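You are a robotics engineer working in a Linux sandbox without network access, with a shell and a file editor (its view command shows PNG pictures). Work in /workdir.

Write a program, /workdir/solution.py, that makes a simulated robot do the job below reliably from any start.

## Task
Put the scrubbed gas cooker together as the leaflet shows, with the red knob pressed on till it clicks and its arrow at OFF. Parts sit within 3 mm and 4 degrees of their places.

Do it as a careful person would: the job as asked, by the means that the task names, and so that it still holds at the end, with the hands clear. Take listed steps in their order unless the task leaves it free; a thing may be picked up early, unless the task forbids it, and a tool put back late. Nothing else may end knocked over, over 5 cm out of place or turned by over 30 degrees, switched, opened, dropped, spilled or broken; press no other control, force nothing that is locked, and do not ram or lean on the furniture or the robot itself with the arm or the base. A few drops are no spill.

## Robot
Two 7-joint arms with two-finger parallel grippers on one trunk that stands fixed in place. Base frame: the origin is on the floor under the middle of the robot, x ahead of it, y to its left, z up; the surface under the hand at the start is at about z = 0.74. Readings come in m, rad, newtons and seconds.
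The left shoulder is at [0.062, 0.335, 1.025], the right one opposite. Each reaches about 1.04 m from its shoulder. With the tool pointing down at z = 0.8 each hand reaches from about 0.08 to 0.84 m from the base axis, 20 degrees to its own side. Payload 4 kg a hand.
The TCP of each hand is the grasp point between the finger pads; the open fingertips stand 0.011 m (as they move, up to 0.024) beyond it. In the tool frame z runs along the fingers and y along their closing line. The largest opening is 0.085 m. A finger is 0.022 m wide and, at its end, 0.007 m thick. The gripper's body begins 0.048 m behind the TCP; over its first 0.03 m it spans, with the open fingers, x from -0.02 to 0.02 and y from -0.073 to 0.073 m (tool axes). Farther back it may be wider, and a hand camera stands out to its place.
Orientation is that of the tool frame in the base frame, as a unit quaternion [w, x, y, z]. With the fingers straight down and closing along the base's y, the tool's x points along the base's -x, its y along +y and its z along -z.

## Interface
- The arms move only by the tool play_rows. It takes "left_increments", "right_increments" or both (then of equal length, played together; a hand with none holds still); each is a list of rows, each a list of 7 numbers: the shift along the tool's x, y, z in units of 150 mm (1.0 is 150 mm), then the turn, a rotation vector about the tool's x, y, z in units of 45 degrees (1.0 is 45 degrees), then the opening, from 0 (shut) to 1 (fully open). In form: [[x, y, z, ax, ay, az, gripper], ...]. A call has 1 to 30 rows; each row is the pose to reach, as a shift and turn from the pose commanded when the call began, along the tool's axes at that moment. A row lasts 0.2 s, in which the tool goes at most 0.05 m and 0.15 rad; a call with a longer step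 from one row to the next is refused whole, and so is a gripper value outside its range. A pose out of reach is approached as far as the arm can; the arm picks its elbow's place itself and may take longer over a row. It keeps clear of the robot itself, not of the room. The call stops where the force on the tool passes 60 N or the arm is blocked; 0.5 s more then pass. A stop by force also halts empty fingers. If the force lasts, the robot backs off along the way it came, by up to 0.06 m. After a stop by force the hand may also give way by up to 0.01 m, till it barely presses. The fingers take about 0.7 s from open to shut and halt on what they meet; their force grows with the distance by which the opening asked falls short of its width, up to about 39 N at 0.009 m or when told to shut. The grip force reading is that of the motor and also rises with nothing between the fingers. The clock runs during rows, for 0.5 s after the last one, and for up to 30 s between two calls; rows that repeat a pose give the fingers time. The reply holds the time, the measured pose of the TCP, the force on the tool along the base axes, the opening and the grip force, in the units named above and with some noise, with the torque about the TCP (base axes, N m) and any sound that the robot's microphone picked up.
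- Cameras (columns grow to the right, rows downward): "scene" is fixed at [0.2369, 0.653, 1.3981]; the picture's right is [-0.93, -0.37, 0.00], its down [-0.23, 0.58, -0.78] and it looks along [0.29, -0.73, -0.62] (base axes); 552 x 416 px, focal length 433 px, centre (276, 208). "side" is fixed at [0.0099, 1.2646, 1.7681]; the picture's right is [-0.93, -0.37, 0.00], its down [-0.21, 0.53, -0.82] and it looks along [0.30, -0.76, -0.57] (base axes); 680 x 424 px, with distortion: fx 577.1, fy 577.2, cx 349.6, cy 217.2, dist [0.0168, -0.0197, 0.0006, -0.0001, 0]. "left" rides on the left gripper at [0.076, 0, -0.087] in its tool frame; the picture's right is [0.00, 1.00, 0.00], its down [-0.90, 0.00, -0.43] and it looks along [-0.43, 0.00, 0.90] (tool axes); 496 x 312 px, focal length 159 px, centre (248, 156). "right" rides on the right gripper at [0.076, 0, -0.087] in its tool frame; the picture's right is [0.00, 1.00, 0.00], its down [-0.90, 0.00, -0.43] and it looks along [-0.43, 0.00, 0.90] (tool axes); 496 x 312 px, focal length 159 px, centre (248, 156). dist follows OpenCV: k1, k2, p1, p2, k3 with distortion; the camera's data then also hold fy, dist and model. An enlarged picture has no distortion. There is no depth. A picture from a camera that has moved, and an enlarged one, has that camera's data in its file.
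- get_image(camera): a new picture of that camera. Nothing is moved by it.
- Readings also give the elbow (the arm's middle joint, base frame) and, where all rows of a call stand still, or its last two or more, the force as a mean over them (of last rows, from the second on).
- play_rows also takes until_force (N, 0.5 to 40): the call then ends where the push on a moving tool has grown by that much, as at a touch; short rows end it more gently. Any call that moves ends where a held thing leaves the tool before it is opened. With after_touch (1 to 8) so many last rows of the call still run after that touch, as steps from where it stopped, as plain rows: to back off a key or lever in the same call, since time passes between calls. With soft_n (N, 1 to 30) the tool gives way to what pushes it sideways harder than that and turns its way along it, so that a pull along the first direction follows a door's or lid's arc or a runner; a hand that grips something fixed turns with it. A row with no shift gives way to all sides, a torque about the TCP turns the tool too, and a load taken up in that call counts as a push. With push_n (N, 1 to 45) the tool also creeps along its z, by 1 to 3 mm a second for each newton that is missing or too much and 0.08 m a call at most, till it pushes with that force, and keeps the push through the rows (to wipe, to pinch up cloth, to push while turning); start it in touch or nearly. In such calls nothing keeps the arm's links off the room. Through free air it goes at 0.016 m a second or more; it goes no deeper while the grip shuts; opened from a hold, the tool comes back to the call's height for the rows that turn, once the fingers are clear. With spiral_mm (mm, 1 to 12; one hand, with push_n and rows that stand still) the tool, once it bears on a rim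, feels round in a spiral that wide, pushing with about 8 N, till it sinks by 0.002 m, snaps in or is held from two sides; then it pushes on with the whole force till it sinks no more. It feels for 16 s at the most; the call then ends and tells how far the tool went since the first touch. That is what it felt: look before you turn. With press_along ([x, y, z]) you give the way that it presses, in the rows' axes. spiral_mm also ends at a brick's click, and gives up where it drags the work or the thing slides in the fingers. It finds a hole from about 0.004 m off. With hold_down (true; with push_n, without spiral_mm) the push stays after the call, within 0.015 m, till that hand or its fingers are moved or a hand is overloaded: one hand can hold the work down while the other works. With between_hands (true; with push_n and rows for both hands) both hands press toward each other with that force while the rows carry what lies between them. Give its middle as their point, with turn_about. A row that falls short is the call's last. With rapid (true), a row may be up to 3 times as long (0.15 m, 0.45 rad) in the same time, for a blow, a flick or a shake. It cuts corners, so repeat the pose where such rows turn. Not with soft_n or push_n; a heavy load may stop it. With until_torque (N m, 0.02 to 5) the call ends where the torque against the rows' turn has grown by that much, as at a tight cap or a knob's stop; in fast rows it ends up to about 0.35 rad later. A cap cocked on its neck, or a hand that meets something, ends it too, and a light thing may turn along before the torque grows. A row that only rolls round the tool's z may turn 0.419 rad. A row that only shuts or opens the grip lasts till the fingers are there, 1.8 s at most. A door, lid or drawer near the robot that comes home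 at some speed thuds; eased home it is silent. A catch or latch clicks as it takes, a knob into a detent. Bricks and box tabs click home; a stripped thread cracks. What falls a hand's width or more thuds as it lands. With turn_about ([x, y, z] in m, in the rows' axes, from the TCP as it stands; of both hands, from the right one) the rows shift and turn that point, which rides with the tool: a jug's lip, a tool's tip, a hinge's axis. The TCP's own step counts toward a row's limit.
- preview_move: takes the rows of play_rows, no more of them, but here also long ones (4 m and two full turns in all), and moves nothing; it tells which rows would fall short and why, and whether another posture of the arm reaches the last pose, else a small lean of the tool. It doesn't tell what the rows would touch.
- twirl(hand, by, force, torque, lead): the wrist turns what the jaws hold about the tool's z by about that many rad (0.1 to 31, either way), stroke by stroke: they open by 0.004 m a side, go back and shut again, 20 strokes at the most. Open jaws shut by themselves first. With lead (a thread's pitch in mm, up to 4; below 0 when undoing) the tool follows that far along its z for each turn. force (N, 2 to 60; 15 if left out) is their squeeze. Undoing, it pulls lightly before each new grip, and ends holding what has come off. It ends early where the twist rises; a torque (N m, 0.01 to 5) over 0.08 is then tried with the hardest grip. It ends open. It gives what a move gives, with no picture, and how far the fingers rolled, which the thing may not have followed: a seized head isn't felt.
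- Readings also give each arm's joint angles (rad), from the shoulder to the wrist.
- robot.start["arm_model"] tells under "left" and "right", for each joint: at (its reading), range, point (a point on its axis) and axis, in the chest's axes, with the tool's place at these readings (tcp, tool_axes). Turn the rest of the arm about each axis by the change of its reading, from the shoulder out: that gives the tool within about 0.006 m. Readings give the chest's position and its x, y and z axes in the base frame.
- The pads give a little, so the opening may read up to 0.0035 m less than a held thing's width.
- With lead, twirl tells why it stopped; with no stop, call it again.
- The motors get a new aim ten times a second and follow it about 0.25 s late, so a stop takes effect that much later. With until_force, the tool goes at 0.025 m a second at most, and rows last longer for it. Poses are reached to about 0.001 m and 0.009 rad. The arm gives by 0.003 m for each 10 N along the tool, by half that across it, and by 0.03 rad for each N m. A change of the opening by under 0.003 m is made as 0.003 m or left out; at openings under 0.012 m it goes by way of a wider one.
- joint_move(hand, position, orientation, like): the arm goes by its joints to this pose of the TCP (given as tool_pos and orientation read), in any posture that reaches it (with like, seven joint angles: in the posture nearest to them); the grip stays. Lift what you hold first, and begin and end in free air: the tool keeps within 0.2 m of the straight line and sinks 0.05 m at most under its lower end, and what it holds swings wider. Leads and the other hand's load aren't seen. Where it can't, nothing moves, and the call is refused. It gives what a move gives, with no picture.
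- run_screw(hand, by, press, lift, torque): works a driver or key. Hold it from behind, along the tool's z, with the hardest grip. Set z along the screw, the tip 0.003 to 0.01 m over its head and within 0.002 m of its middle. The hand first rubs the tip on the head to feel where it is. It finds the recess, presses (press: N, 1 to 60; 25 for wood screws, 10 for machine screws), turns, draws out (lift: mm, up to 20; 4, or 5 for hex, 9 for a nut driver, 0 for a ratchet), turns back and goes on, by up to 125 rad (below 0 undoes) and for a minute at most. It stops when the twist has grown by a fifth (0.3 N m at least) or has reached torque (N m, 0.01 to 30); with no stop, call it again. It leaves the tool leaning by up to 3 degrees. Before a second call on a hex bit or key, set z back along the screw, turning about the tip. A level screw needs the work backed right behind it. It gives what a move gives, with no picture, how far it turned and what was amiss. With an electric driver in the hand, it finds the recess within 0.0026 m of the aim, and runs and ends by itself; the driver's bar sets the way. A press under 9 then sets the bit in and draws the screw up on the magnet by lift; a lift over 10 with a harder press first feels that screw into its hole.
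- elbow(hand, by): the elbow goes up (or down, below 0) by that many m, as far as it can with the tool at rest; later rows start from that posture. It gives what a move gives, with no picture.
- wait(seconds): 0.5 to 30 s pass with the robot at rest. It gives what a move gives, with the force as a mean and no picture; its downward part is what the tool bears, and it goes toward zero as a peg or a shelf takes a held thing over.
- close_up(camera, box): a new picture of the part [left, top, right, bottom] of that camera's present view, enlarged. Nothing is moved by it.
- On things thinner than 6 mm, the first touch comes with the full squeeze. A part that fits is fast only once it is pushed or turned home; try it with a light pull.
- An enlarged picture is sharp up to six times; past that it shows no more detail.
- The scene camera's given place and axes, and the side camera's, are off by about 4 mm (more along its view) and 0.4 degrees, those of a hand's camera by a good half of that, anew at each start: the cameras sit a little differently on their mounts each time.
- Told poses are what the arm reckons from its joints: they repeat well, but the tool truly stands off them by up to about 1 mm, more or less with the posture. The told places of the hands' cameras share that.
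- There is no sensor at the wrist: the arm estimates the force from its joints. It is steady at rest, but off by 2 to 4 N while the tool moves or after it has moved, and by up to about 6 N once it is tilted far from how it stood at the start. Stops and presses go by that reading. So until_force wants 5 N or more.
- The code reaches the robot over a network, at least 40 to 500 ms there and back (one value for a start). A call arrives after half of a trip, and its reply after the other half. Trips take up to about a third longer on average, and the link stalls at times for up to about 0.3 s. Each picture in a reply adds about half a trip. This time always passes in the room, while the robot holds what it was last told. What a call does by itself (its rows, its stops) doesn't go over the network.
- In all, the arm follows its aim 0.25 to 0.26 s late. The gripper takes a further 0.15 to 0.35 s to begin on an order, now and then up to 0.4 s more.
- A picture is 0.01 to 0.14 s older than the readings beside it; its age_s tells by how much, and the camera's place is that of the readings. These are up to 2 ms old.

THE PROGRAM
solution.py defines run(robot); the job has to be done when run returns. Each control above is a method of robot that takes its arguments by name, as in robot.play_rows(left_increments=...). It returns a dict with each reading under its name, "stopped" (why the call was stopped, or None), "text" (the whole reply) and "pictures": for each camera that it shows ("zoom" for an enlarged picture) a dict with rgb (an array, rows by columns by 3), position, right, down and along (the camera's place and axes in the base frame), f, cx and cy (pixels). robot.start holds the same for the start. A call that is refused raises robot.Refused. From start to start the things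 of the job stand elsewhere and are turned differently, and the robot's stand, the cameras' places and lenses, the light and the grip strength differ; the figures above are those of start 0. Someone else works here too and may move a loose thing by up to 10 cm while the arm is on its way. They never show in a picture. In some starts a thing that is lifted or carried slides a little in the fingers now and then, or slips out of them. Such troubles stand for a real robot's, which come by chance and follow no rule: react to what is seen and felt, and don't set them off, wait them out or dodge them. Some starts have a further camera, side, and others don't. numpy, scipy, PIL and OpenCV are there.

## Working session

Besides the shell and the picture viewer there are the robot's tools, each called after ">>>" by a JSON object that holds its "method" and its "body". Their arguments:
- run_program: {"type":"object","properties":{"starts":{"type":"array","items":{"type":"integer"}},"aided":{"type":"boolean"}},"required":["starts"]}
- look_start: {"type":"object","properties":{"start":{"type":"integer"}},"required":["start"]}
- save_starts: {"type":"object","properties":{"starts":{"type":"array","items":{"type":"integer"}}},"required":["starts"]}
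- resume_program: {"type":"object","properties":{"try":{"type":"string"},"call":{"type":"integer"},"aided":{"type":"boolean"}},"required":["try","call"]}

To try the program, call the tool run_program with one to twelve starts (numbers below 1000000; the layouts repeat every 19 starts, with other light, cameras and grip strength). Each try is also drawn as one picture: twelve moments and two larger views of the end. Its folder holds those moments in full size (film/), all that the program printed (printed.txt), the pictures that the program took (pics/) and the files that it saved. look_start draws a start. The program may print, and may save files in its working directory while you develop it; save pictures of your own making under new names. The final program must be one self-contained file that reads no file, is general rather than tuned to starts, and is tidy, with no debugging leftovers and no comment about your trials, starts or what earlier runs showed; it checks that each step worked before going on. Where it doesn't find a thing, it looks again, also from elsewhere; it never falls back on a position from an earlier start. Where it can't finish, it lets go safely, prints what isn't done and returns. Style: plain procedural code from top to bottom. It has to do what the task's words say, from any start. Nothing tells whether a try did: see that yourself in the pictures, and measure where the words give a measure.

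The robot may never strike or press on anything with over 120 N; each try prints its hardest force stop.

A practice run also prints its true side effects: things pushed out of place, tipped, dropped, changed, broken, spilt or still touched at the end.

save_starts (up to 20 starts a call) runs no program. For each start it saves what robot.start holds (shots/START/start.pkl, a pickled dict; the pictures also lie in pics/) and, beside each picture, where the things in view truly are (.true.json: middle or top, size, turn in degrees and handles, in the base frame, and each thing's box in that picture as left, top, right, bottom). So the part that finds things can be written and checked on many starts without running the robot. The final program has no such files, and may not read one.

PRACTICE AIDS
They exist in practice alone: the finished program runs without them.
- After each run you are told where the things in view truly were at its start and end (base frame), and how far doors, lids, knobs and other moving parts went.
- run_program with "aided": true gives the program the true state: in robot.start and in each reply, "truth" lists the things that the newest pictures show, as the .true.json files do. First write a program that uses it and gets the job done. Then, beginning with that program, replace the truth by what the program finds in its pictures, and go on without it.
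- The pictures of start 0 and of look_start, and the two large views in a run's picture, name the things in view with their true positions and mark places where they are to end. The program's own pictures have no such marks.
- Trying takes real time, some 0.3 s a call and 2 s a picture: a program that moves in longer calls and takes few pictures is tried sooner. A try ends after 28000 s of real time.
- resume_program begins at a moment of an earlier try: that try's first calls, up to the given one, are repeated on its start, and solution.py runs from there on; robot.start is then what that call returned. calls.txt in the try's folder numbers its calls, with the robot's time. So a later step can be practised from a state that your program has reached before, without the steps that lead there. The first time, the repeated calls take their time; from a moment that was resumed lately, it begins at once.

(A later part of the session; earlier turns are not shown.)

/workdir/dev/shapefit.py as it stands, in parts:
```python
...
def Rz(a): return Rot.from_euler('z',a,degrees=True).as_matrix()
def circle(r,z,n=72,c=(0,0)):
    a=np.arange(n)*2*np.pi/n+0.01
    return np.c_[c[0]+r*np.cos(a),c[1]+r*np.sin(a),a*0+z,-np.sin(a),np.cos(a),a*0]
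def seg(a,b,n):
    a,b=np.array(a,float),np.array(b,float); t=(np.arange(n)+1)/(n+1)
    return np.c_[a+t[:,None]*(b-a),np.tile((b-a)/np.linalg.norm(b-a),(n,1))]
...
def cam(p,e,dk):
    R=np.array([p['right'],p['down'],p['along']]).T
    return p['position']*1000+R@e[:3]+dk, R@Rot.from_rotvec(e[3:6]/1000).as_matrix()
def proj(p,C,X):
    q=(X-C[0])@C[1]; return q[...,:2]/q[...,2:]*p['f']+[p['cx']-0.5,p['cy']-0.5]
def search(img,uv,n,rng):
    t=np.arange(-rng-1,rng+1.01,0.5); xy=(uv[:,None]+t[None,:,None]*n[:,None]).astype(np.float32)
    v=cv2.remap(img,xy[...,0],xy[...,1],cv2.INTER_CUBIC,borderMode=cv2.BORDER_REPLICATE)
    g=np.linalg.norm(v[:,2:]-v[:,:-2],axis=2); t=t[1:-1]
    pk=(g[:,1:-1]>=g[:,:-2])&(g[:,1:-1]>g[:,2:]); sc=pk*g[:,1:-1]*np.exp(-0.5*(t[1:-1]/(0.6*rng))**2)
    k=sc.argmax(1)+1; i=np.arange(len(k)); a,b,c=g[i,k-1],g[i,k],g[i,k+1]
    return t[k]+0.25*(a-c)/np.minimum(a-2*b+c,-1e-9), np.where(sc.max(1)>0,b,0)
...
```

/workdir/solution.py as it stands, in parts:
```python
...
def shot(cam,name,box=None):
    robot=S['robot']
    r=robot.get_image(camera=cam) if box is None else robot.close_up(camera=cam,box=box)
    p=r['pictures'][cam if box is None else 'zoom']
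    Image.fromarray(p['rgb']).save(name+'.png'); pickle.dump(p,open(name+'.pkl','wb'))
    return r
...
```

View /workdir/dev/m.png

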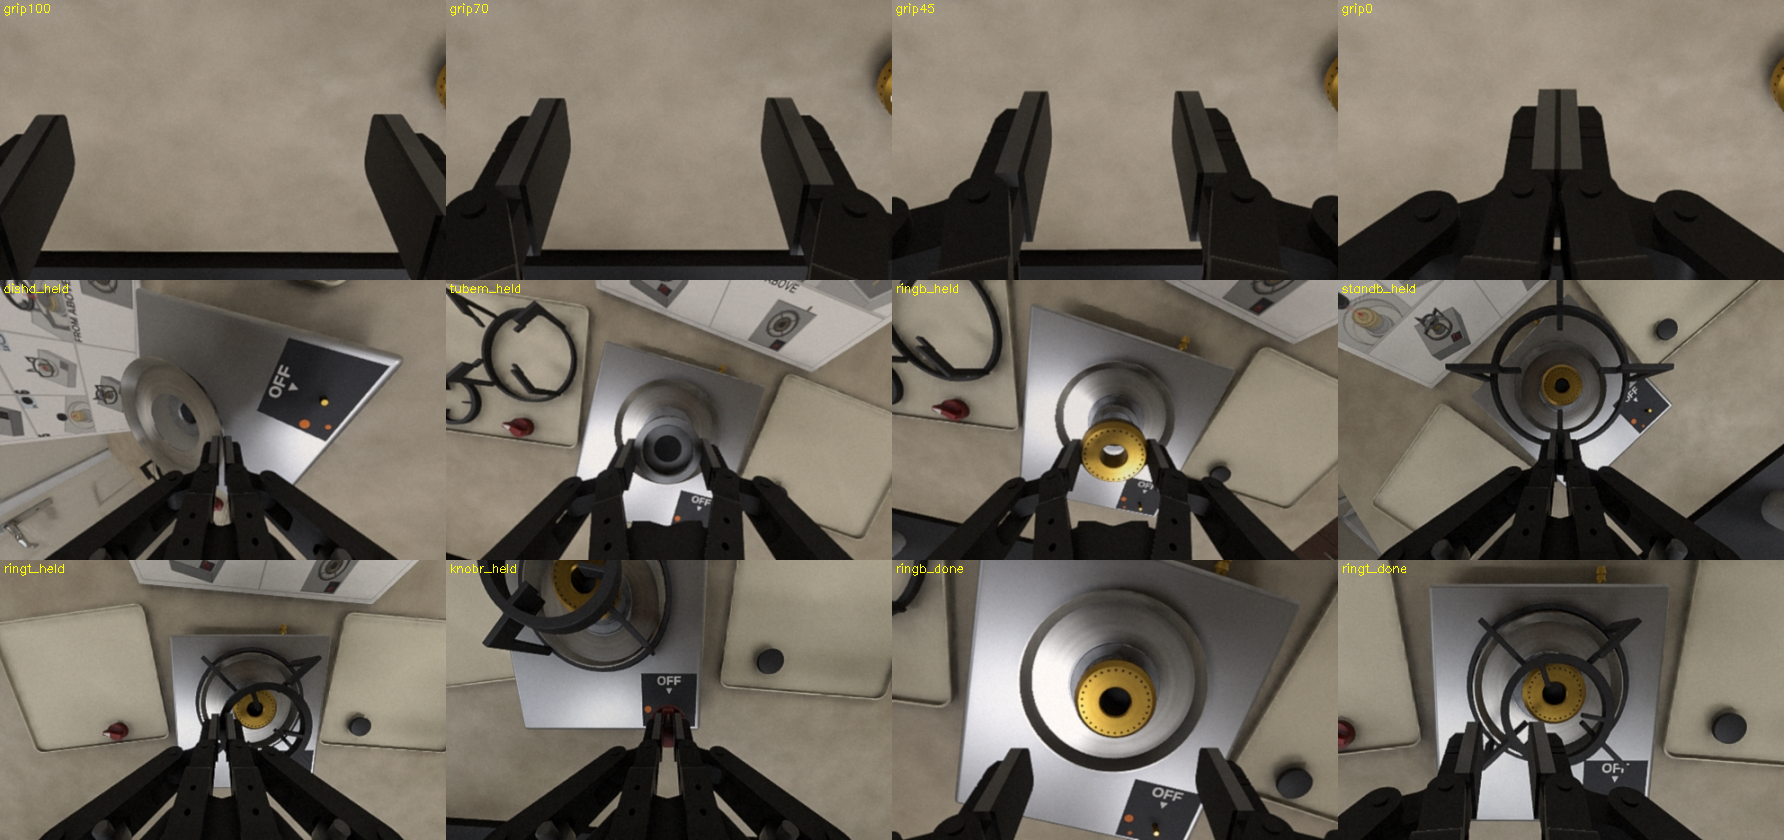

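```bash
cd /workdir; cat > dev/fing.py <<'EOF'
import sys; sys.path.insert(0,'dev')
from shapefit import *
e=np.array([0.79,-1.63,0.43,0.04,2.98,-0.13])
def toolcam(p):
    return dict(position=np.array([0.076,0,-0.087]),right=np.array([0,1,0.]),down=np.array([-0.9023,0,-0.4311]),along=np.array([-0.4311,0,0.9023]),f=p['f'],cx=p['cx'],cy=p['cy'])
out=[]
for g,w in((100,85.1),(70,59.2),(45,38.1),(15,13.3),(0,0)):
    p=pickle.load(open(f'runs/007_start0/grip{g}.pkl','rb')); q=toolcam(p); C=cam(q,e,0)
    img=cv2.GaussianBlur(np.sqrt(p['rgb'].astype(np.float32)/255)*100,(0,0),0.8)
    def mod(x):
        ex,th,c,hw,dy,dw=x; E=[]
        for s in(1,-1):
            a,b=s*(w/2+dw)+dy,s*(w/2+dw+th)+dy
            E+=[seg((hw,b,ex-6),(hw,b,ex-1.5),4),seg((hw-c,a,ex),(hw-c,b,ex),5)]
            if w>20: E+=[seg((6,a,ex),(-6,a,ex),8),seg((-hw,a,ex-4),(-hw,a,ex-24),10)]
        return np.vstack(E)
    x0=np.array([24-57+np.sqrt(57**2-(w/2-6)**2),7,1,11,0,0]); x=x0.copy(); sg=np.array([3,1,0.3,0.2,1,0.3])
    for rng in(10,8,6,4,3,3):
        E=mod(x); uv=proj(q,C,E[:,:3]); t=proj(q,C,E[:,:3]+0.1*E[:,3:])-uv; nn=np.c_[-t[:,1],t[:,0]]/np.linalg.norm(t,axis=1)[:,None]
        d,gg=search(img,uv,nn,rng); W=np.minimum(gg/5,1)**2/(1+(d/(0.4*rng))**2)**2*3
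        J=np.array([((proj(q,C,mod(x+0.01*k)[:,:3])-uv)*nn).sum(1)/0.01 for k in np.eye(6)]).T
        x=x+np.linalg.solve(J.T@(W[:,None]*J)+np.diag(1/sg**2),J.T@(W*d)+(x0-x)/sg**2)
    print(w,x0[0].round(2),x.round(2),np.abs(d).mean().round(2))
    im=cv2.resize((255*(p['rgb'][...,::-1]/255)**0.6).astype(np.uint8),None,fx=2,fy=2,interpolation=cv2.INTER_CUBIC)
    for u in uv: cv2.circle(im,tuple(np.round(u*2+0.5).astype(int)),2,(0,255,0),-1)
    out.append(im[150:560])
p=pickle.load(open('runs/006_start0/stand0.pkl','rb')); C=cam(p,np.array([-0.4,-0.11,-1.61,0.52,3.52,1.57]),0)
u,v=np.meshgrid(np.arange(-160,160,0.33),np.arange(145,10,-0.33)); X=np.stack([u,v,u*0+10],-1)@Rz(-78.45).T+[592.5,206.5,740]
q=proj(p,C,X).astype(np.float32); im=cv2.remap(p['rgb'],q[...,0],q[...,1],cv2.INTER_CUBIC)[...,::-1].copy()
for t in np.arange(0,330,10): k=int(t/0.33); cv2.line(im,(k,0),(k,900),(0,160,0),1); cv2.line(im,(0,k+15),(1000,k+15),(0,160,0),1)
o=np.zeros_like(out[0]); o[:im.shape[0],:im.shape[1]]=im[:410]
cv2.imwrite('dev/m.png',np.vstack([np.hstack(out[:2]),np.hstack([out[4],o])]))
EOF
python3 dev/fing.py; grep -n "" runs/007_start0/calls.txt | sed -n '1,4p;100,104p' | cut -c1-200
```

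```text
85.1 10.74 [10.69  6.86  1.63 10.51  0.25 -0.06] 0.19
59.2 18.88 [18.83  6.68  1.54 10.57  0.22 -0.03] 0.15
38.1 22.49 [22.33  6.57  1.47 10.62  0.2   0.08] 0.12
13.3 24.0 [22.6   6.49  1.02 10.99  0.18 -0.05] 0.06
0 23.68 [22.18  5.66  1.02 10.98  0.17 -0.12] 0.04
1:1 3.3 s play_rows
2:2 6.7 s play_rows
3:3 10.1 s play_rows
4:4 13.5 s play_rows
100:100 164.1 s play_rows
101:101 165.6 s play_rows
102:102 167.8 s play_rows
103:103 170.8 s play_rows
104:104 171.0 s get_image
```

View /workdir/dev/m.png

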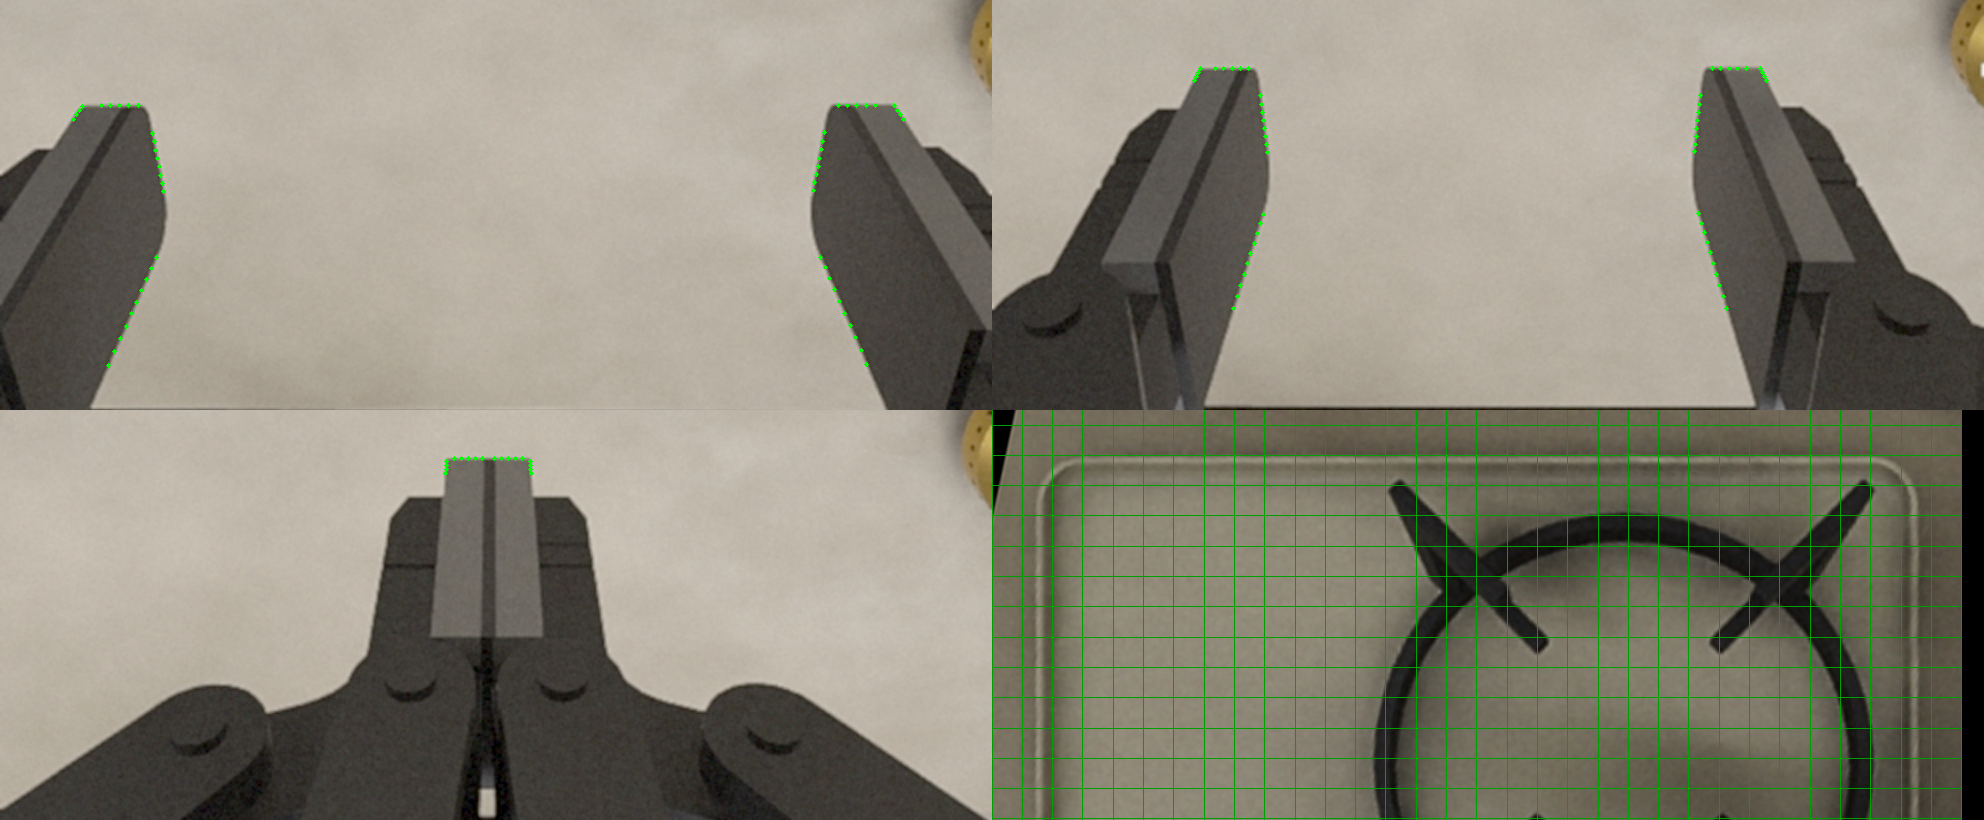

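```bash
mkdir -p /workdir/src; cd /workdir/src; cat > 1_shapes.py <<'EOF'
"""Assemble the small gas cooker in the order of its leaflet.

Every part is found by fitting its known shape to the edges in the hand cameras' pictures. It is gripped,
measured again in the fingers beside its seat, lowered by feel, let go and looked at once more.
Lengths are in mm and angles in degrees. Poses are 4 x 4 matrices, in the base frame unless said otherwise.
"""
import cv2
import numpy as np
from scipy.spatial.transform import Rotation

HANDS = ("left", "right")
SIDE = {"left": 1, "right": -1}
UP = np.array([0.0, 0.0, 1.0])
TABLE_HEIGHT = 740.0
BODY_HEIGHT = 72.0
FULL_OPENING = 85.0

state = {}      # the robot, its newest readings and what is known of each hand and its camera
things = {}     # name -> last measured pose of everything that is not in a hand


# ---------------------------------------------------------------- geometry

def spin(axis, angle):
    return Rotation.from_euler(axis, angle, degrees=True).as_matrix()


def frame(rotation=np.eye(3), position=(0, 0, 0)):
    pose = np.eye(4)
    pose[:3, :3], pose[:3, 3] = rotation, position
    return pose


def shifted(pose, shift):
    return frame(pose[:3, :3], pose[:3, 3] + shift)


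def turned(pose, rotation, about):
    return frame(rotation @ pose[:3, :3], about + rotation @ (pose[:3, 3] - about))


def to_base(pose, points):
    return np.asarray(points, float) @ pose[:3, :3].T + pose[:3, 3]


def to_local(pose, points):
    return (points - pose[:3, 3]) @ pose[:3, :3]


def wrap(angle, period=360):
    return (angle + period / 2) % period - period / 2


def bearing(vector):
    return np.degrees(np.arctan2(vector[1], vector[0]))


def tilt_of(pose):
    return np.degrees(np.arccos(np.clip(pose[2, 2], -1, 1)))


def swing_and_twist(rotation):
    """Split a rotation into a turn about z and the lean (a level rotation vector) that comes before it."""
    x, y, z, w = Rotation.from_matrix(rotation).as_quat()
    twist = wrap(2 * np.degrees(np.arctan2(z, w)))
    return Rotation.from_matrix(spin("z", -twist) @ rotation).as_rotvec(), twist


def yaw_of(pose):
    return swing_and_twist(pose[:3, :3])[1]


def aim(heading, pitch=0):
    """Tool rotation with the camera toward the heading and the fingers down, pitched that way."""
    return spin("z", heading) @ spin("y", -pitch) @ np.diag([1.0, -1.0, -1.0])


# ---------------------------------------------------------------- shapes
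# A shape is solid where its rings (inner radius, outer radius, bottom, top) and its boxes (x from, x to,
# y from, y to, bottom, top, turn about z) are. Its edges are rows of a point and the edge's direction there.

def circle(radius, z, centre=(0, 0)):
    a = np.linspace(0, 2 * np.pi, int(np.clip(4 * radius, 12, 72)), endpoint=False)
    return np.c_[centre[0] + radius * np.cos(a), centre[1] + radius * np.sin(a), z + 0 * a,
                 -np.sin(a), np.cos(a), 0 * a]


def line(start, end, spacing=3.0):
    start, span = np.array(start, float), np.subtract(end, start)
    length = np.linalg.norm(span)
    count = max(1, int(length / spacing))
    along = (np.arange(count) + 1) / (count + 1)
    return np.c_[start + along[:, None] * span, np.tile(span / length, (count, 1))]


def polygon(corners, z, spacing=3.0):
    return np.vstack([line((*a, z), (*b, z), spacing) for a, b in zip(corners, corners[1:] + corners[:1])])


def box_edges(box, spacing):
    x0, x1, y0, y1, z0, z1, turn = box
    corners = [(x0, y0), (x1, y0), (x1, y1), (x0, y1)]
    edges = np.vstack([polygon(corners, z0, spacing), polygon(corners, z1, spacing)]
                      + [line((*c, z0), (*c, z1), spacing) for c in corners])
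    return np.c_[edges[:, :3] @ spin("z", turn).T, edges[:, 3:] @ spin("z", turn).T]


def make_shape(rings=(), boxes=(), edges=(), spacing=None, walls=(), skin=(), tone=None, period=0,
               outline=(), spots=None):
    """walls: round walls whose sides show as edges; skin: points that have the colour tone;
    period: turn after which it looks the same (0 if round); outline: edges too soft to measure by;
    spots: centre and radius of each close picture that it takes to measure the thing."""
    edges = np.vstack(list(edges) + [box_edges(box, spacing) for box in boxes if spacing])
    outline = np.vstack([edges] + list(outline))
    corners = [np.array([x, y, z]) @ spin("z", box[6]).T
               for box in boxes for x in box[0:2] for y in box[2:4] for z in box[4:6]]
    hull = np.vstack([outline[:, :3]] + corners)
    centre = np.r_[0, 0, (hull[:, 2].min() + hull[:, 2].max()) / 2]
    radius = np.linalg.norm(hull - centre, axis=1).max()
    return {"rings": rings, "boxes": [(np.array(b[0:6:2]), np.array(b[1:6:2]), spin("z", b[6])) for b in boxes],
            "edges": edges, "outline": outline, "hull": hull, "walls": walls, "tone": tone, "period": period,
            "skin": np.vstack([np.zeros((0, 6))] + list(skin))[::4, :3],
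            "centre": centre, "radius": radius, "spots": spots or [(centre, radius)]}


SPINDLE = (77.3, -128.0)
STAND_ARM = [(77, 86.8, -2.2, 2.2, 11.5, 55.5), (47, 86.8, -2.2, 2.2, 55.5, 68), (33.5, 47, -2.2, 2.2, 53.4, 58)]

SHAPES = {
    "table": make_shape(boxes=[(-2000, 2000, -2000, 2000, -50, 0, 0)], edges=[circle(1, -25)],
                        outline=[circle(2000, -25)]),
    "body": make_shape(
        rings=[(15.6, 35.6, 0, 6)],
        boxes=[(-120, 120, -158, 102, -BODY_HEIGHT, 0, 0), (75, 79.6, -130.3, -125.7, 0, 11.7, 0)],
        edges=[circle(35.7, 6.9), circle(16.8, 7), circle(15.6, 5.4), circle(2.1, 11.7, SPINDLE),
               circle(4.35, 0, (50, -127.3)), circle(2.25, 0, (56.3, -144.8)),
               polygon([(42.3, -151), (112.3, -151), (112.3, -81), (42.3, -81)], 0),
               polygon([(77.3, -107.4), (81.1, -99.6), (73.5, -99.6)], 0, 2)],
        outline=[polygon([(-119, -157), (119, -157), (119, 101), (-119, 101)], -1, 8)],
        skin=[line((103, -145, 0), (103, -87, 0), 2), line((50, -115, 0), (50, -87, 0), 2),
              line((66, -143, 0), (100, -143, 0), 2)],
        tone="black", period=360, spots=[(np.array([0, 0, 7]), 38), (np.array([77, -116, 0]), 50)]),
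    "drip dish": make_shape(
        rings=[(37.2, 67, 0, 1)] + [(66.4 + 0.52 * z, 67.6 + 0.52 * z, z, z + 2) for z in range(0, 13, 2)],
        edges=[circle(74.1, 14), circle(66.3, 1), circle(37.2, 0.4)]),
    "mixing tube": make_shape(
        rings=[(21.7, 28, 37, 56), (20.7, 22, 50, 55.7), (0, 28, 37, 50), (0, 15, 0.8, 37)],
        edges=[circle(28, 56.1), circle(28, 37), circle(21.7, 56.9), circle(20.7, 55.7), circle(11.9, 50),
               circle(15, 0.8)],
        walls=[(28, 37, 56), (15, 1, 37)], skin=[circle(7, 50), circle(3, 50)], tone="black"),
    "brass flame ring": make_shape(
        rings=[(10.8, 28.9, 6, 15.9), (11.7, 25.5, 15, 19), (17, 20, 0, 6)],
        edges=[circle(28.9, 15.9), circle(28.9, 6), circle(25.5, 19), circle(11.7, 19), circle(20, 0)],
        walls=[(28.9, 6, 16)], skin=[circle(17, 19), circle(24, 6)], tone="brass"),
    "burner cap": make_shape(
        rings=[(0, 19.85, 10.4, 16.6), (0, 10, 0, 10.4)],
        edges=[circle(19.85, 16.6), circle(19.85, 10.4), circle(10, 0)],
        skin=[circle(r, z) for r in (6, 15) for z in (16.6, 10.4)], tone="black"),
    "pot stand": make_shape(
        rings=[(76.1, 80.8, 0, 11.5)], boxes=[(*box, turn) for box in STAND_ARM for turn in (45, 135, 225, 315)],
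        edges=[circle(r, z) for r in (76.1, 80.8) for z in (0, 11.5)], spacing=6,
        skin=[circle(78.5, 11.5), circle(78.5, 0)], tone="black", period=90),
    "tea pan ring": make_shape(
        rings=[(38.1, 45.15, 0, 9.9)], boxes=[(20.3, 38.1, -1.8, 1.8, 2.5, 9.9, turn) for turn in (0, 120, 240)],
        edges=[circle(r, z) for r in (38.1, 45.15) for z in (0, 9.9)], spacing=2,
        skin=[circle(41.6, 9.9), circle(41.6, 0)], tone="black", period=120),
    "red knob": make_shape(
        rings=[(0, 18, 0, 12.2)], boxes=[(-4.7, 4.7, -17, 17, 12.2, 25.6, 0)],
        edges=[circle(18, 0), circle(18, 12.2), polygon([(0, 16.1), (3.8, 2.9), (-3.8, 2.9)], 26, 0.8)],
        spacing=2.5, walls=[(18, 0, 12)], skin=[circle(13, 12.2), circle(13, 0)], tone="red", period=360),
}


def finger_reach(width):
    """How far the fingertips stand beyond the TCP at this opening."""
    return min(np.sqrt(57 ** 2 - (width / 2 - 6) ** 2) - 33, 23.5)


def hand_shape(width):
    """The gripper and its camera in the tool frame."""
    tip, half = finger_reach(width), width / 2
    pad = [(-11, 11, half, half + 7, tip - 38, tip), (-9, 9, half + 7, half + 14, tip - 38, tip - 7),
           (-19, 19, half * 0.8, half + 22, tip - 58, tip - 36), (-20, 20, 0, 50 + half / 2, -80, tip - 55)]
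    boxes = [(*box, turn) for box in pad for turn in (0, 180)]
    boxes += [(-40, 40, -48, 48, -200, -62, 0), (40, 98, -30, 30, -125, -92, 0)]
    return make_shape(boxes=boxes, edges=[box_edges(box, 5 if box[5] > tip - 10 else 15) for box in boxes])


def fingertip_shape(width):
    """The edges of the open fingertips that stand out against the table in the hand's own camera."""
    edges = []
    for side in (1, -1):
        inner, outer, tip = side * width / 2, side * (width / 2 + 6.8), finger_reach(width)
        edges += [line((10.55, outer, tip - 6), (10.55, outer, tip - 1.5), 0.7),
                  line((9, inner, tip), (9, outer, tip), 0.6), line((6, inner, tip), (-6, inner, tip), 1),
                  line((-10.55, inner, tip - 4), (-10.55, inner, tip - 24), 1.5)]
    return make_shape(edges=edges)


def distance_to(shape, points):
    """Distance of each point, in the shape's frame, from the shape; below zero inside it."""
    radial = np.c_[np.hypot(points[:, 0], points[:, 1]), points[:, 2]]
    beyond = [np.maximum((r0 or -r1, z0) - radial, radial - (r1, z1)) for r0, r1, z0, z1 in shape["rings"]]
    beyond += [np.maximum(low - points @ turn, points @ turn - high) for low, high, turn in shape["boxes"]]
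    return np.min([np.linalg.norm(np.maximum(b, 0), axis=1) + np.minimum(b.max(axis=1), 0) for b in beyond], axis=0)


def clearance(shape, pose, others):
    """Smallest gap between a shape at a pose and the named poses of other things, 30 at the most."""
    points, gap = to_base(pose, shape["hull"]), 30.0
    for name, other_pose in others.items():
        other = SHAPES[name]
        away = np.linalg.norm(points - to_base(other_pose, other["centre"]), axis=1).min() - other["radius"]
        if away < gap + 20:
            gap = min(gap, distance_to(other, to_local(other_pose, points)).min(),
                      distance_to(shape, to_local(pose, to_base(other_pose, other["hull"]))).min())
    return gap


def hidden_by(shape, pose, points, eye, grow):
    """Which points the shape, grown all round by so much, hides from the eye."""
    start = to_local(pose, points)
    ray = to_local(pose, eye) - start + 1e-7
    hidden = np.zeros(len(points), bool)
    for low, high, turn in shape["boxes"]:
        a, b = (low - grow - start @ turn) / (ray @ turn), (high + grow - start @ turn) / (ray @ turn)
        hidden |= np.minimum(a, b).max(axis=1).clip(0, None) < np.maximum(a, b).min(axis=1).clip(None, 0.85)
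    nearest = -(start[:, :2] * ray[:, :2]).sum(axis=1) / (ray[:, :2] ** 2).sum(axis=1)
    for r0, r1, z0, z1 in shape["rings"]:
        a, b = (z0 - grow - start[:, 2]) / ray[:, 2], (z1 + grow - start[:, 2]) / ray[:, 2]
        enter, leave = np.minimum(a, b).clip(0, 1), np.maximum(a, b).clip(0, 1)
        radii = [np.linalg.norm(start[:, :2] + t[:, None] * ray[:, :2], axis=1)
                 for t in (enter, leave, nearest.clip(enter, leave))]
        hidden |= (enter < leave) & (radii[2] < r1 + grow) & (np.maximum(radii[0], radii[1]) > r0 - grow)
    return hidden
EOF
cat > 2_vision.py <<'EOF'


# ---------------------------------------------------------------- pictures

def camera_pose(picture):
    axes = np.array([picture["right"], picture["down"], picture["along"]]).T
    return frame(Rotation.from_matrix(axes).as_matrix(), 1000 * np.array(picture["position"]))


def make_view(hand, picture, tool=None):
    """A picture with its camera's true pose, the tool's pose and the shape of the hand when it was taken."""
    own = state[hand]
    tool = camera_pose(picture) @ np.linalg.inv(own["told mount"]) if tool is None else tool
    return {"hand": hand, "tool": tool, "camera": tool @ own["mount"], "f": picture["f"],
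            "centre": np.array([picture["cx"], picture["cy"]]) - 0.5, "size": np.array(picture["rgb"].shape[1::-1]),
            "image": 100 * np.sqrt(picture["rgb"].astype(np.float32) / 255), "gripper": hand_shape(width_of(hand))}


def planned_view(hand, tool):
    """What the hand's whole picture would cover with the tool at this pose."""
    return make_view(hand, state["robot"].start["pictures"][hand], tool)


def look(hand, point=None, radius=0):
    """A new picture from the hand's camera, enlarged to the ball of this radius round the point."""
    if point is not None:
        whole = planned_view(hand, tool_pose(hand))
        local = to_local(whole["camera"], point)
        half = whole["f"] * radius * np.linalg.norm(local) / local[2] ** 2
        half = whole["size"] * max(half / whole["size"][1], 1 / 12)
        if local[2] > 0 and half[1] < 0.45 * whole["size"][1]:
            middle = np.clip(project(whole, point), half, whole["size"] - half)
            box = [int(round(v)) for v in (*(middle - half), *(middle + half))]
            return make_view(hand, state["robot"].close_up(camera=hand, box=box)["pictures"]["zoom"])
    return make_view(hand, state["robot"].get_image(camera=hand)["pictures"][hand])


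def look_at(hand, name, pose, margin):
    return [look(hand, to_base(pose, centre), radius + margin) for centre, radius in SHAPES[name]["spots"]]


def project(view, points):
    local = to_local(view["camera"], points)
    return view["f"] * local[..., :2] / np.maximum(local[..., 2:], 1) + view["centre"]


def pixels_per_mm(view, point):
    return view["f"] / max(to_local(view["camera"], point)[2], 1)


def sample(image, pixels):
    """Bilinear values of an image at an array of pixel positions; zero outside."""
    flat = np.asarray(pixels, np.float32).reshape(-1, 2)
    padded = np.vstack([flat, np.zeros((1024 - len(flat) % 1024, 2), np.float32)]).reshape(-1, 1024, 2)
    values = cv2.remap(image, padded, None, cv2.INTER_LINEAR).reshape(padded.size // 2, -1)
    return values[:len(flat)].reshape(*pixels.shape[:-1], values.shape[1])


def in_picture(view, points):
    pixels = project(view, points)
    return ((pixels > 3) & (pixels < view["size"] - 4)).all(axis=-1)


def in_sight(view, shape, pose, points, others):
    """Which points of a shape show in a view, past the shape itself, the hand and the other things."""
    eye = view["camera"][:3, 3]
    seen = in_picture(view, points) & ~hidden_by(shape, pose, points, eye, -0.25)
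    if shape["rings"]:
        seen &= ~hidden_by(view["gripper"], view["tool"], points, eye, 0.3)
    for name, other_pose in others.items():
        if name != "table":
            seen &= ~hidden_by(SHAPES[name], other_pose, points, eye, -2 if name == "body" else 0)
    return seen


def visible_edges(view, shape, pose, others, key="edges"):
    """Points and directions, in the base frame, of the shape's edges that show in a view."""
    eye = to_local(pose, view["camera"][:3, 3])
    edges = [shape[key]]
    for radius, z0, z1 in shape["walls"]:
        if np.hypot(*eye[:2]) > 2 * radius:
            for side in (1, -1):
                a = np.arctan2(eye[1], eye[0]) + side * np.arccos(radius / np.hypot(*eye[:2]))
                edges.append(line(*[(radius * np.cos(a), radius * np.sin(a), z) for z in (z0, z1)], 1.5))
    edges = np.vstack(edges)
    points, directions = to_base(pose, edges[:, :3]), edges[:, 3:] @ pose[:3, :3].T
    rays = points - view["camera"][:3, 3]
    seen = np.abs((rays * directions).sum(axis=1)) < 0.93 * np.linalg.norm(rays, axis=1)
    seen &= in_sight(view, shape, pose, points, others)
    return points[seen], directions[seen]


def edge_field(view, shrink):
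    """The picture's edges, shrunk by a factor, as strength times cosine and sine of twice their direction."""
    if shrink not in view:
        image = cv2.GaussianBlur(view["image"], (0, 0), 0.55 * shrink)
        gx, gy = (cv2.Sobel(image, cv2.CV_32F, *order) * shrink / 8 for order in ((1, 0), (0, 1)))
        field = np.dstack([(gy * gy - gx * gx).sum(axis=2), -2 * (gx * gy).sum(axis=2)])
        power = np.linalg.norm(field, axis=2, keepdims=True) + 1e-6
        view[shrink] = cv2.GaussianBlur(field / (power + 3 * np.sqrt(power)), (0, 0), 0.6 * shrink)
    return view[shrink]


def tone_match(view, tone, points):
    """How well, from 0 to 1, the picture has this tone at each point, judged against the table's colour."""
    colour = (sample(view["image"], project(view, points)) / state[view["hand"]]["table colour"]) ** 2 + 0.02
    red, green, blue = np.moveaxis(colour, -1, 0)
    measure = {"black": np.minimum((0.72 - red) / 0.2, (1.6 - red / blue) / 0.2),
               "red": np.minimum((red / green - 1.15) / 0.2, (1.5 - green / blue) / 0.2),
               "brass": (green / blue - 1.2) / 0.25}[tone]
    return measure.clip(0, 1)


def sweep(view, shape, pose, shifts, step, others):
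    """Score, for each of many shifts of a pose about this step apart, how well the picture agrees."""
    scores = np.ones(len(shifts))
    skin = to_base(pose, shape["skin"])
    skin = skin[in_sight(view, shape, pose, skin, others)]
    if len(skin):
        scores = tone_match(view, shape["tone"], skin[::len(skin) // 16 + 1] + shifts[:, None]).mean(axis=1)
    points, directions = visible_edges(view, shape, pose, others, "outline")
    likely = np.flatnonzero(scores > 0.3)
    if len(points) < 15:
        return 0 * scores
    points, directions = points[::len(points) // 150 + 1], directions[::len(points) // 150 + 1]
    field = edge_field(view, max(1, round(0.8 * step * pixels_per_mm(view, to_base(pose, shape["centre"])))))
    agreement = np.zeros(len(shifts))
    for batch in np.array_split(likely, len(likely) // 2000 + 1):
        moved = points + shifts[batch, None]
        pixels = project(view, moved)
        dx, dy = np.moveaxis(project(view, moved + directions) - pixels, -1, 0)
        cosine, sine = np.moveaxis(sample(field, pixels), -1, 0)
        agreement[batch] = ((cosine * (dx * dx - dy * dy) + sine * 2 * dx * dy) / (dx * dx + dy * dy + 1e-9)).mean(1)
    return scores * agreement


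def level_grid(reach, step):
    ticks = np.arange(-reach, reach + 0.01, step)
    return np.array([(x, y, 0) for x in ticks for y in ticks])


def best_of(views, shape, poses, shifts, step, others):
    """The best match among these poses, each tried at all the shifts."""
    scores = np.array([sum(sweep(view, shape, pose, shifts, step, others) for view in views) for pose in poses])
    which, shift = np.unravel_index(scores.argmax(), scores.shape)
    return shifted(poses[which], shifts[shift])


def nearest_edges(view, pixels, normals, reach):
    """Offset along each normal to the picture's most telling edge within reach, and its strength from 0 to 1."""
    if "smooth" not in view:
        view["smooth"] = cv2.GaussianBlur(view["image"], (0, 0), 0.8)
        view["grain"] = np.median(np.linalg.norm(np.diff(view["smooth"], axis=0), axis=2))
    offsets = np.arange(-np.ceil(reach) - 1.5, np.ceil(reach) + 1.6, 0.5)
    track = pixels[:, None] + offsets[:, None] * normals[:, None]
    aside = (normals[:, ::-1] * (1, -1))[:, None]
    profile = sum(sample(view["smooth"], (track + k * aside).clip(0, view["size"] - 1)) for k in (-1.2, 0, 1.2)) / 3
    slope = np.linalg.norm(profile[:, 3:] - profile[:, :-3], axis=2) / 1.5
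    before, here, after, offsets = slope[:, :-2], slope[:, 1:-1], slope[:, 2:], offsets[2:-3] + 0.25
    merit = ((here >= before) & (here > after)) * here * np.exp(-0.5 * (offsets / (0.6 * reach)) ** 2)
    pick = np.arange(len(pixels)), merit.argmax(axis=1)
    fine = 0.25 * (before - after)[pick] / np.minimum((before - 2 * here + after)[pick], -1e-6)
    strength = ((here[pick] - 1.5 * view["grain"]) / 2.5).clip(0, 1) * (merit[pick] > 0)
    return offsets[pick[1]] + fine.clip(-0.5, 0.5), strength


def fit(views, shape, pose, spread, others, axes=np.eye(3), reaches=(2.5, 2, 1.5, 1, 1, 0.7, 0.5, 0.5)):
    """Move a pose till the shape's edges lie on those of the pictures. spread tells how far it may be off,
    along and about the axes. Gives the pose and the share of its edges that the worst picture confirms."""
    stiffness = 1 / np.r_[spread[:3], np.radians(spread[3:])] ** 2
    moved = np.zeros(6)
    for reach in reaches:
        matrix, pull, shares = np.diag(stiffness), -stiffness * moved, []
        centre = to_base(pose, shape["centre"])
        for view in views:
            points, directions = visible_edges(view, shape, pose, others)
            if len(points) < 15:
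                continue
            pixels, scale = project(view, points), pixels_per_mm(view, points.mean(axis=0))
            normals = (project(view, points + 0.1 * directions) - pixels)[:, ::-1] * (-1, 1)
            normals /= np.linalg.norm(normals, axis=1, keepdims=True) + 1e-9
            offset, strength = nearest_edges(view, pixels, normals, max(reach * scale, 1.5))
            weight = strength / (1 + (offset / (0.35 * reach * scale + 0.4)) ** 2) ** 2 / (0.5 + (0.4 * scale) ** 2)
            slope = np.stack([((project(view, points + 0.1 * e) - pixels) * normals).sum(axis=1) / 0.1
                              for e in np.eye(3)], axis=1)
            jacobian = np.c_[slope @ axes, np.cross(points - centre, slope) @ axes]
            matrix += jacobian.T @ (weight[:, None] * jacobian)
            pull += jacobian.T @ (weight * offset)
            shares.append(np.mean(np.minimum(2 * strength, 1) * (np.abs(offset) < 0.3 * scale + 0.4)))
        step = np.linalg.solve(matrix, pull)
        moved += step
        pose = shifted(turned(pose, Rotation.from_rotvec(axes @ step[3:]).as_matrix(), centre), axes @ step[:3])
    return pose, min(shares, default=0) * min(1, 1.3 * skin_match(views[-1], shape, pose, others))


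def skin_match(view, shape, pose, others):
    skin = to_base(pose, shape["skin"])
    skin = skin[in_sight(view, shape, pose, skin, others)]
    return tone_match(view, shape["tone"], skin).mean() if len(skin) else 1.0


def all_but(*names):
    return {name: pose for name, pose in things.items() if name not in names}


def spins_of(shape, pose, step, span=180):
    """The pose turned about the shape's own axis in steps, as far as that changes its look."""
    half = min(shape["period"] / 2, span)
    return [pose @ frame(spin("z", angle)) for angle in np.arange(-half, half + 0.01, step)]


def search(views, name):
    """Likely poses of a thing anywhere on the table or the cooker, the best first, each with its score."""
    shape, others, found = SHAPES[name], all_but(name), []
    step = 5.0 if name == "body" else 3.5
    for view in views:
        x, y = np.meshgrid(np.arange(280, 960, step), np.arange(-700, 700, step), indexing="ij")
        floor = things["table"][2, 3] + (BODY_HEIGHT if name == "body" else 2)
        places = np.c_[x.ravel(), y.ravel(), np.full(x.size, floor)]
        if name != "body" and "body" in things:
            above = shifted(things["body"], (floor + 10 - things["body"][2, 3]) * UP)
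            on_cooker = distance_to(SHAPES["body"], to_local(above, places)) < 0
            places[on_cooker, 2] = things["body"][2, 3]
        rays = places - view["camera"][:3, 3]
        places = places[in_picture(view, places) & (np.hypot(rays[:, 0], rays[:, 1]) < -1.25 * rays[:, 2])]
        below = frame(position=(*view["camera"][:2, 3] + (40, 0), floor))
        poses = spins_of(shape, below, 4 if name == "body" else 30, 180 if name == "body" else 0)
        scores = np.array([sweep(view, shape, pose, places - below[:3, 3], step, {}) for pose in poses])
        best = scores.max(axis=0)
        for _ in range(4):
            peak = best.argmax()
            pose = frame(poses[scores[:, peak].argmax()][:3, :3], places[peak])
            best[np.linalg.norm(places - places[peak], axis=1) < 25] = 0
            pose = best_of([view], shape, spins_of(shape, pose, 8, 0 if name == "body" else 180),
                           level_grid(6, 2), step, others)
            pose, _ = fit([view], shape, pose, (8, 8, 2, 1, 1, 10), others, reaches=(6, 5, 4, 3))
            found.append((sweep(view, shape, pose, np.zeros((1, 3)), 1, others)[0], pose))
    found.sort(key=lambda entry: -entry[0])
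    return [(score, pose) for k, (score, pose) in enumerate(found)
            if all(np.linalg.norm(pose[:3, 3] - better[:3, 3]) > 15 for _, better in found[:k])]
EOF
cat > 3_motion.py <<'EOF'


# ---------------------------------------------------------------- motion

def tool_pose(hand):
    w, x, y, z = state["reading"][hand + "_orientation"]
    return frame(Rotation.from_quat([x, y, z, w]).as_matrix(), 1000 * np.array(state["reading"][hand + "_tool_pos"]))


def width_of(hand):
    return 1000 * state["reading"][hand + "_width"]


def play(hand, poses, **options):
    """Run the tool through these poses, one a row. Tells whether the call was stopped."""
    own, start, rows = state[hand], tool_pose(hand), []
    for pose in poses:
        turn = Rotation.from_matrix(start[:3, :3].T @ pose[:3, :3]).as_rotvec(degrees=True)
        rows.append([*to_local(start, pose[:3, 3]) / 150, *turn / 45, own["opening"] / FULL_OPENING])
    reply = state["robot"].play_rows(**{hand + "_increments": np.array(rows).tolist()}, **options)
    state["reading"] = reply
    if own["load"] and ("left the tool" in (reply["stopped"] or "") or width_of(hand) < 0.4 * own["load"]["width"]):
        name, own["load"] = own["load"]["name"], None
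        raise RuntimeError(f"the {name} slipped out of the fingers")
    return bool(reply["stopped"])


def between(start, goal, share):
    """A pose part way to the goal; the hand never rolls through its backward heading."""
    (lean0, twist0), (lean1, twist1) = (swing_and_twist(pose[:3, :3] @ aim(0).T) for pose in (start, goal))
    lean = Rotation.from_rotvec(lean0 + share * (lean1 - lean0)).as_matrix()
    return frame(spin("z", twist0 + share * (twist1 - twist0)) @ lean @ aim(0),
                 start[:3, 3] + share * (goal[:3, 3] - start[:3, 3]))


def move(hand, goal, step=30, **options):
    """Go straight to a pose, so many mm a row. Tells whether a touch (until_force) ended the move."""
    while True:
        start = tool_pose(hand)
        turn = 20 * Rotation.from_matrix(between(start, goal, 0.05)[:3, :3] @ start[:3, :3].T).magnitude()
        count = int(max(np.linalg.norm(goal[:3, 3] - start[:3, 3]) / step, turn / 0.11)) + 1
        shares = [k / count for k in range(1, min(count, 25) + 1)]
        if play(hand, [between(start, goal, share) for share in shares], **options):
            if "until_force" in options:
                return True
            raise RuntimeError(f"the {hand} arm was stopped on its way")
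        if np.linalg.norm(tool_pose(hand)[:3, 3] - between(start, goal, shares[-1])[:3, 3]) > 25:
            raise RuntimeError(f"the {hand} arm fell short of its goal")
        if count <= 25:
            return False


def settle(hand, goal, within):
    """Trim the tool onto a nearby pose, heeding the level error most."""
    for _ in range(4):
        now = tool_pose(hand)
        turn = Rotation.from_matrix(goal[:3, :3] @ now[:3, :3].T).magnitude()
        if np.linalg.norm((goal[:3, 3] - now[:3, 3]) * (1, 1, 0.4)) < within and turn < 0.012:
            return
        move(hand, goal, 10)
    if np.linalg.norm(goal[:3, 3] - tool_pose(hand)[:3, 3]) > 3:
        raise RuntimeError(f"the {hand} arm cannot reach its goal")


def set_opening(hand, opening):
    if opening != state[hand]["opening"]:
        state[hand]["opening"] = opening
        play(hand, [tool_pose(hand)])


def hand_clearance(hand, tool):
    """Smallest gap between everything known and the hand with its load, at this pose of the tool."""
    load = state[hand]["load"]
    gap = clearance(hand_shape(round(width_of(hand))), tool, things)
    return min(gap, clearance(SHAPES[load["name"]], tool @ load["pose"], things)) if load else gap


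def travel(hand, goal):
    """Go to a pose by rising as far as it takes to clear everything, crossing over, and sinking."""
    start, step = tool_pose(hand), 22 if state[hand]["load"] else 40
    for height in np.arange(min(start[2, 3], goal[2, 3]), 1100, 12):
        first, last = (shifted(pose, max(height - pose[2, 3], 0) * UP) for pose in (start, goal))
        count = 4 + int(np.linalg.norm(last[:3, 3] - first[:3, 3]) / 25)
        if all(hand_clearance(hand, between(first, last, share)) > 12 for share in np.linspace(0, 1, count)):
            break
    for pose, pace in ((first, 15), (last, step), (goal, 15)):
        if np.abs(pose - tool_pose(hand))[:3, 3].max() > 4 or pose is last:
            move(hand, pose, pace)


def shoulder_of(hand):
    return np.array([62.0, 335.0 * SIDE[hand], 1025.0])


def strain(hand, tool):
    """How awkward a pose of the tool is for the arm; infinite where it is out of reach."""
    to_wrist = tool[:3, 3] - 310 * tool[:3, 2] - shoulder_of(hand)
    stretch = np.linalg.norm(to_wrist)
    twist = swing_and_twist(tool[:3, :3] @ aim(0).T)[1]
    roll = abs(twist - bearing(to_wrist))
    backward = -tool[:2, 2] @ to_wrist[:2] / np.linalg.norm(to_wrist[:2])
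    if not 275 < stretch < 715 or to_wrist[0] < 120 or max(roll, abs(twist)) > 150 or backward > 0.6:
        return np.inf
    return (max(stretch - 650, 0) / 40) ** 2 + (max(340 - stretch, 0) / 40) ** 2 + (roll / 110) ** 2


def hands_for(point):
    """Both hands, the one with the nearer shoulder first."""
    return sorted(HANDS, key=lambda hand: -SIDE[hand] * point[1])


def resting_pose(hand):
    return frame(aim(0, 15), (400, 420 * SIDE[hand], 1020))


def use(hand):
    """Make room for a hand by sending the other one to its resting place."""
    other = HANDS[hand == "left"]
    if np.linalg.norm(tool_pose(other)[:3, 3] - resting_pose(other)[:3, 3]) > 20:
        travel(other, resting_pose(other))


def get_ready(hand):
    """Note how the camera is mounted, and roll the hand so that the camera is on its far side."""
    mount = np.linalg.inv(tool_pose(hand)) @ camera_pose(state["robot"].start["pictures"][hand])
    state[hand] = {"told mount": mount, "mount": mount, "calibrated": False, "opening": FULL_OPENING, "load": None}


def unfold(hand):
    goal = resting_pose(hand)
    x, y, z, w = Rotation.from_matrix(goal[:3, :3]).as_quat()
    state["reading"] = state["robot"].joint_move(
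        hand=hand, position=(goal[:3, 3] / 1000).tolist(), orientation=[float(v) for v in (w, x, y, z)],
        like=[0, 0, 0, 2, 0, 0.9, 0])
EOF
cat > 9_collect.py <<'EOF'
import pickle
def run(robot):
    state.update(robot=robot, reading=robot.start); things.clear(); things['table']=frame(position=(0,0,740))
    for h in HANDS: get_ready(h)
    for h in HANDS: unfold(h); print(h,state['reading']['time'],state['reading'][h+'_joint angles'],state['reading'][h+'_tool_pos'])
    out=[]
    for h in HANDS:
        move(h,frame(aim(0,25),(520,260*SIDE[h],1030)))
        r=robot.get_image(camera=h); out.append((h,r['pictures'][h],r['truth'],dict(state['reading'])))
        r=robot.close_up(camera=h,box=[164,140,332,246]); out.append((h,r['pictures']['zoom'],r['truth'],dict(state['reading'])))
        move(h,resting_pose(h))
    pickle.dump((robot.start,out),open('survey.pkl','wb'))
EOF
cd ..; cat src/1_shapes.py src/2_vision.py src/3_motion.py src/9_collect.py > solution.py; python3 -c "import solution"
```

```text
(no output)
```

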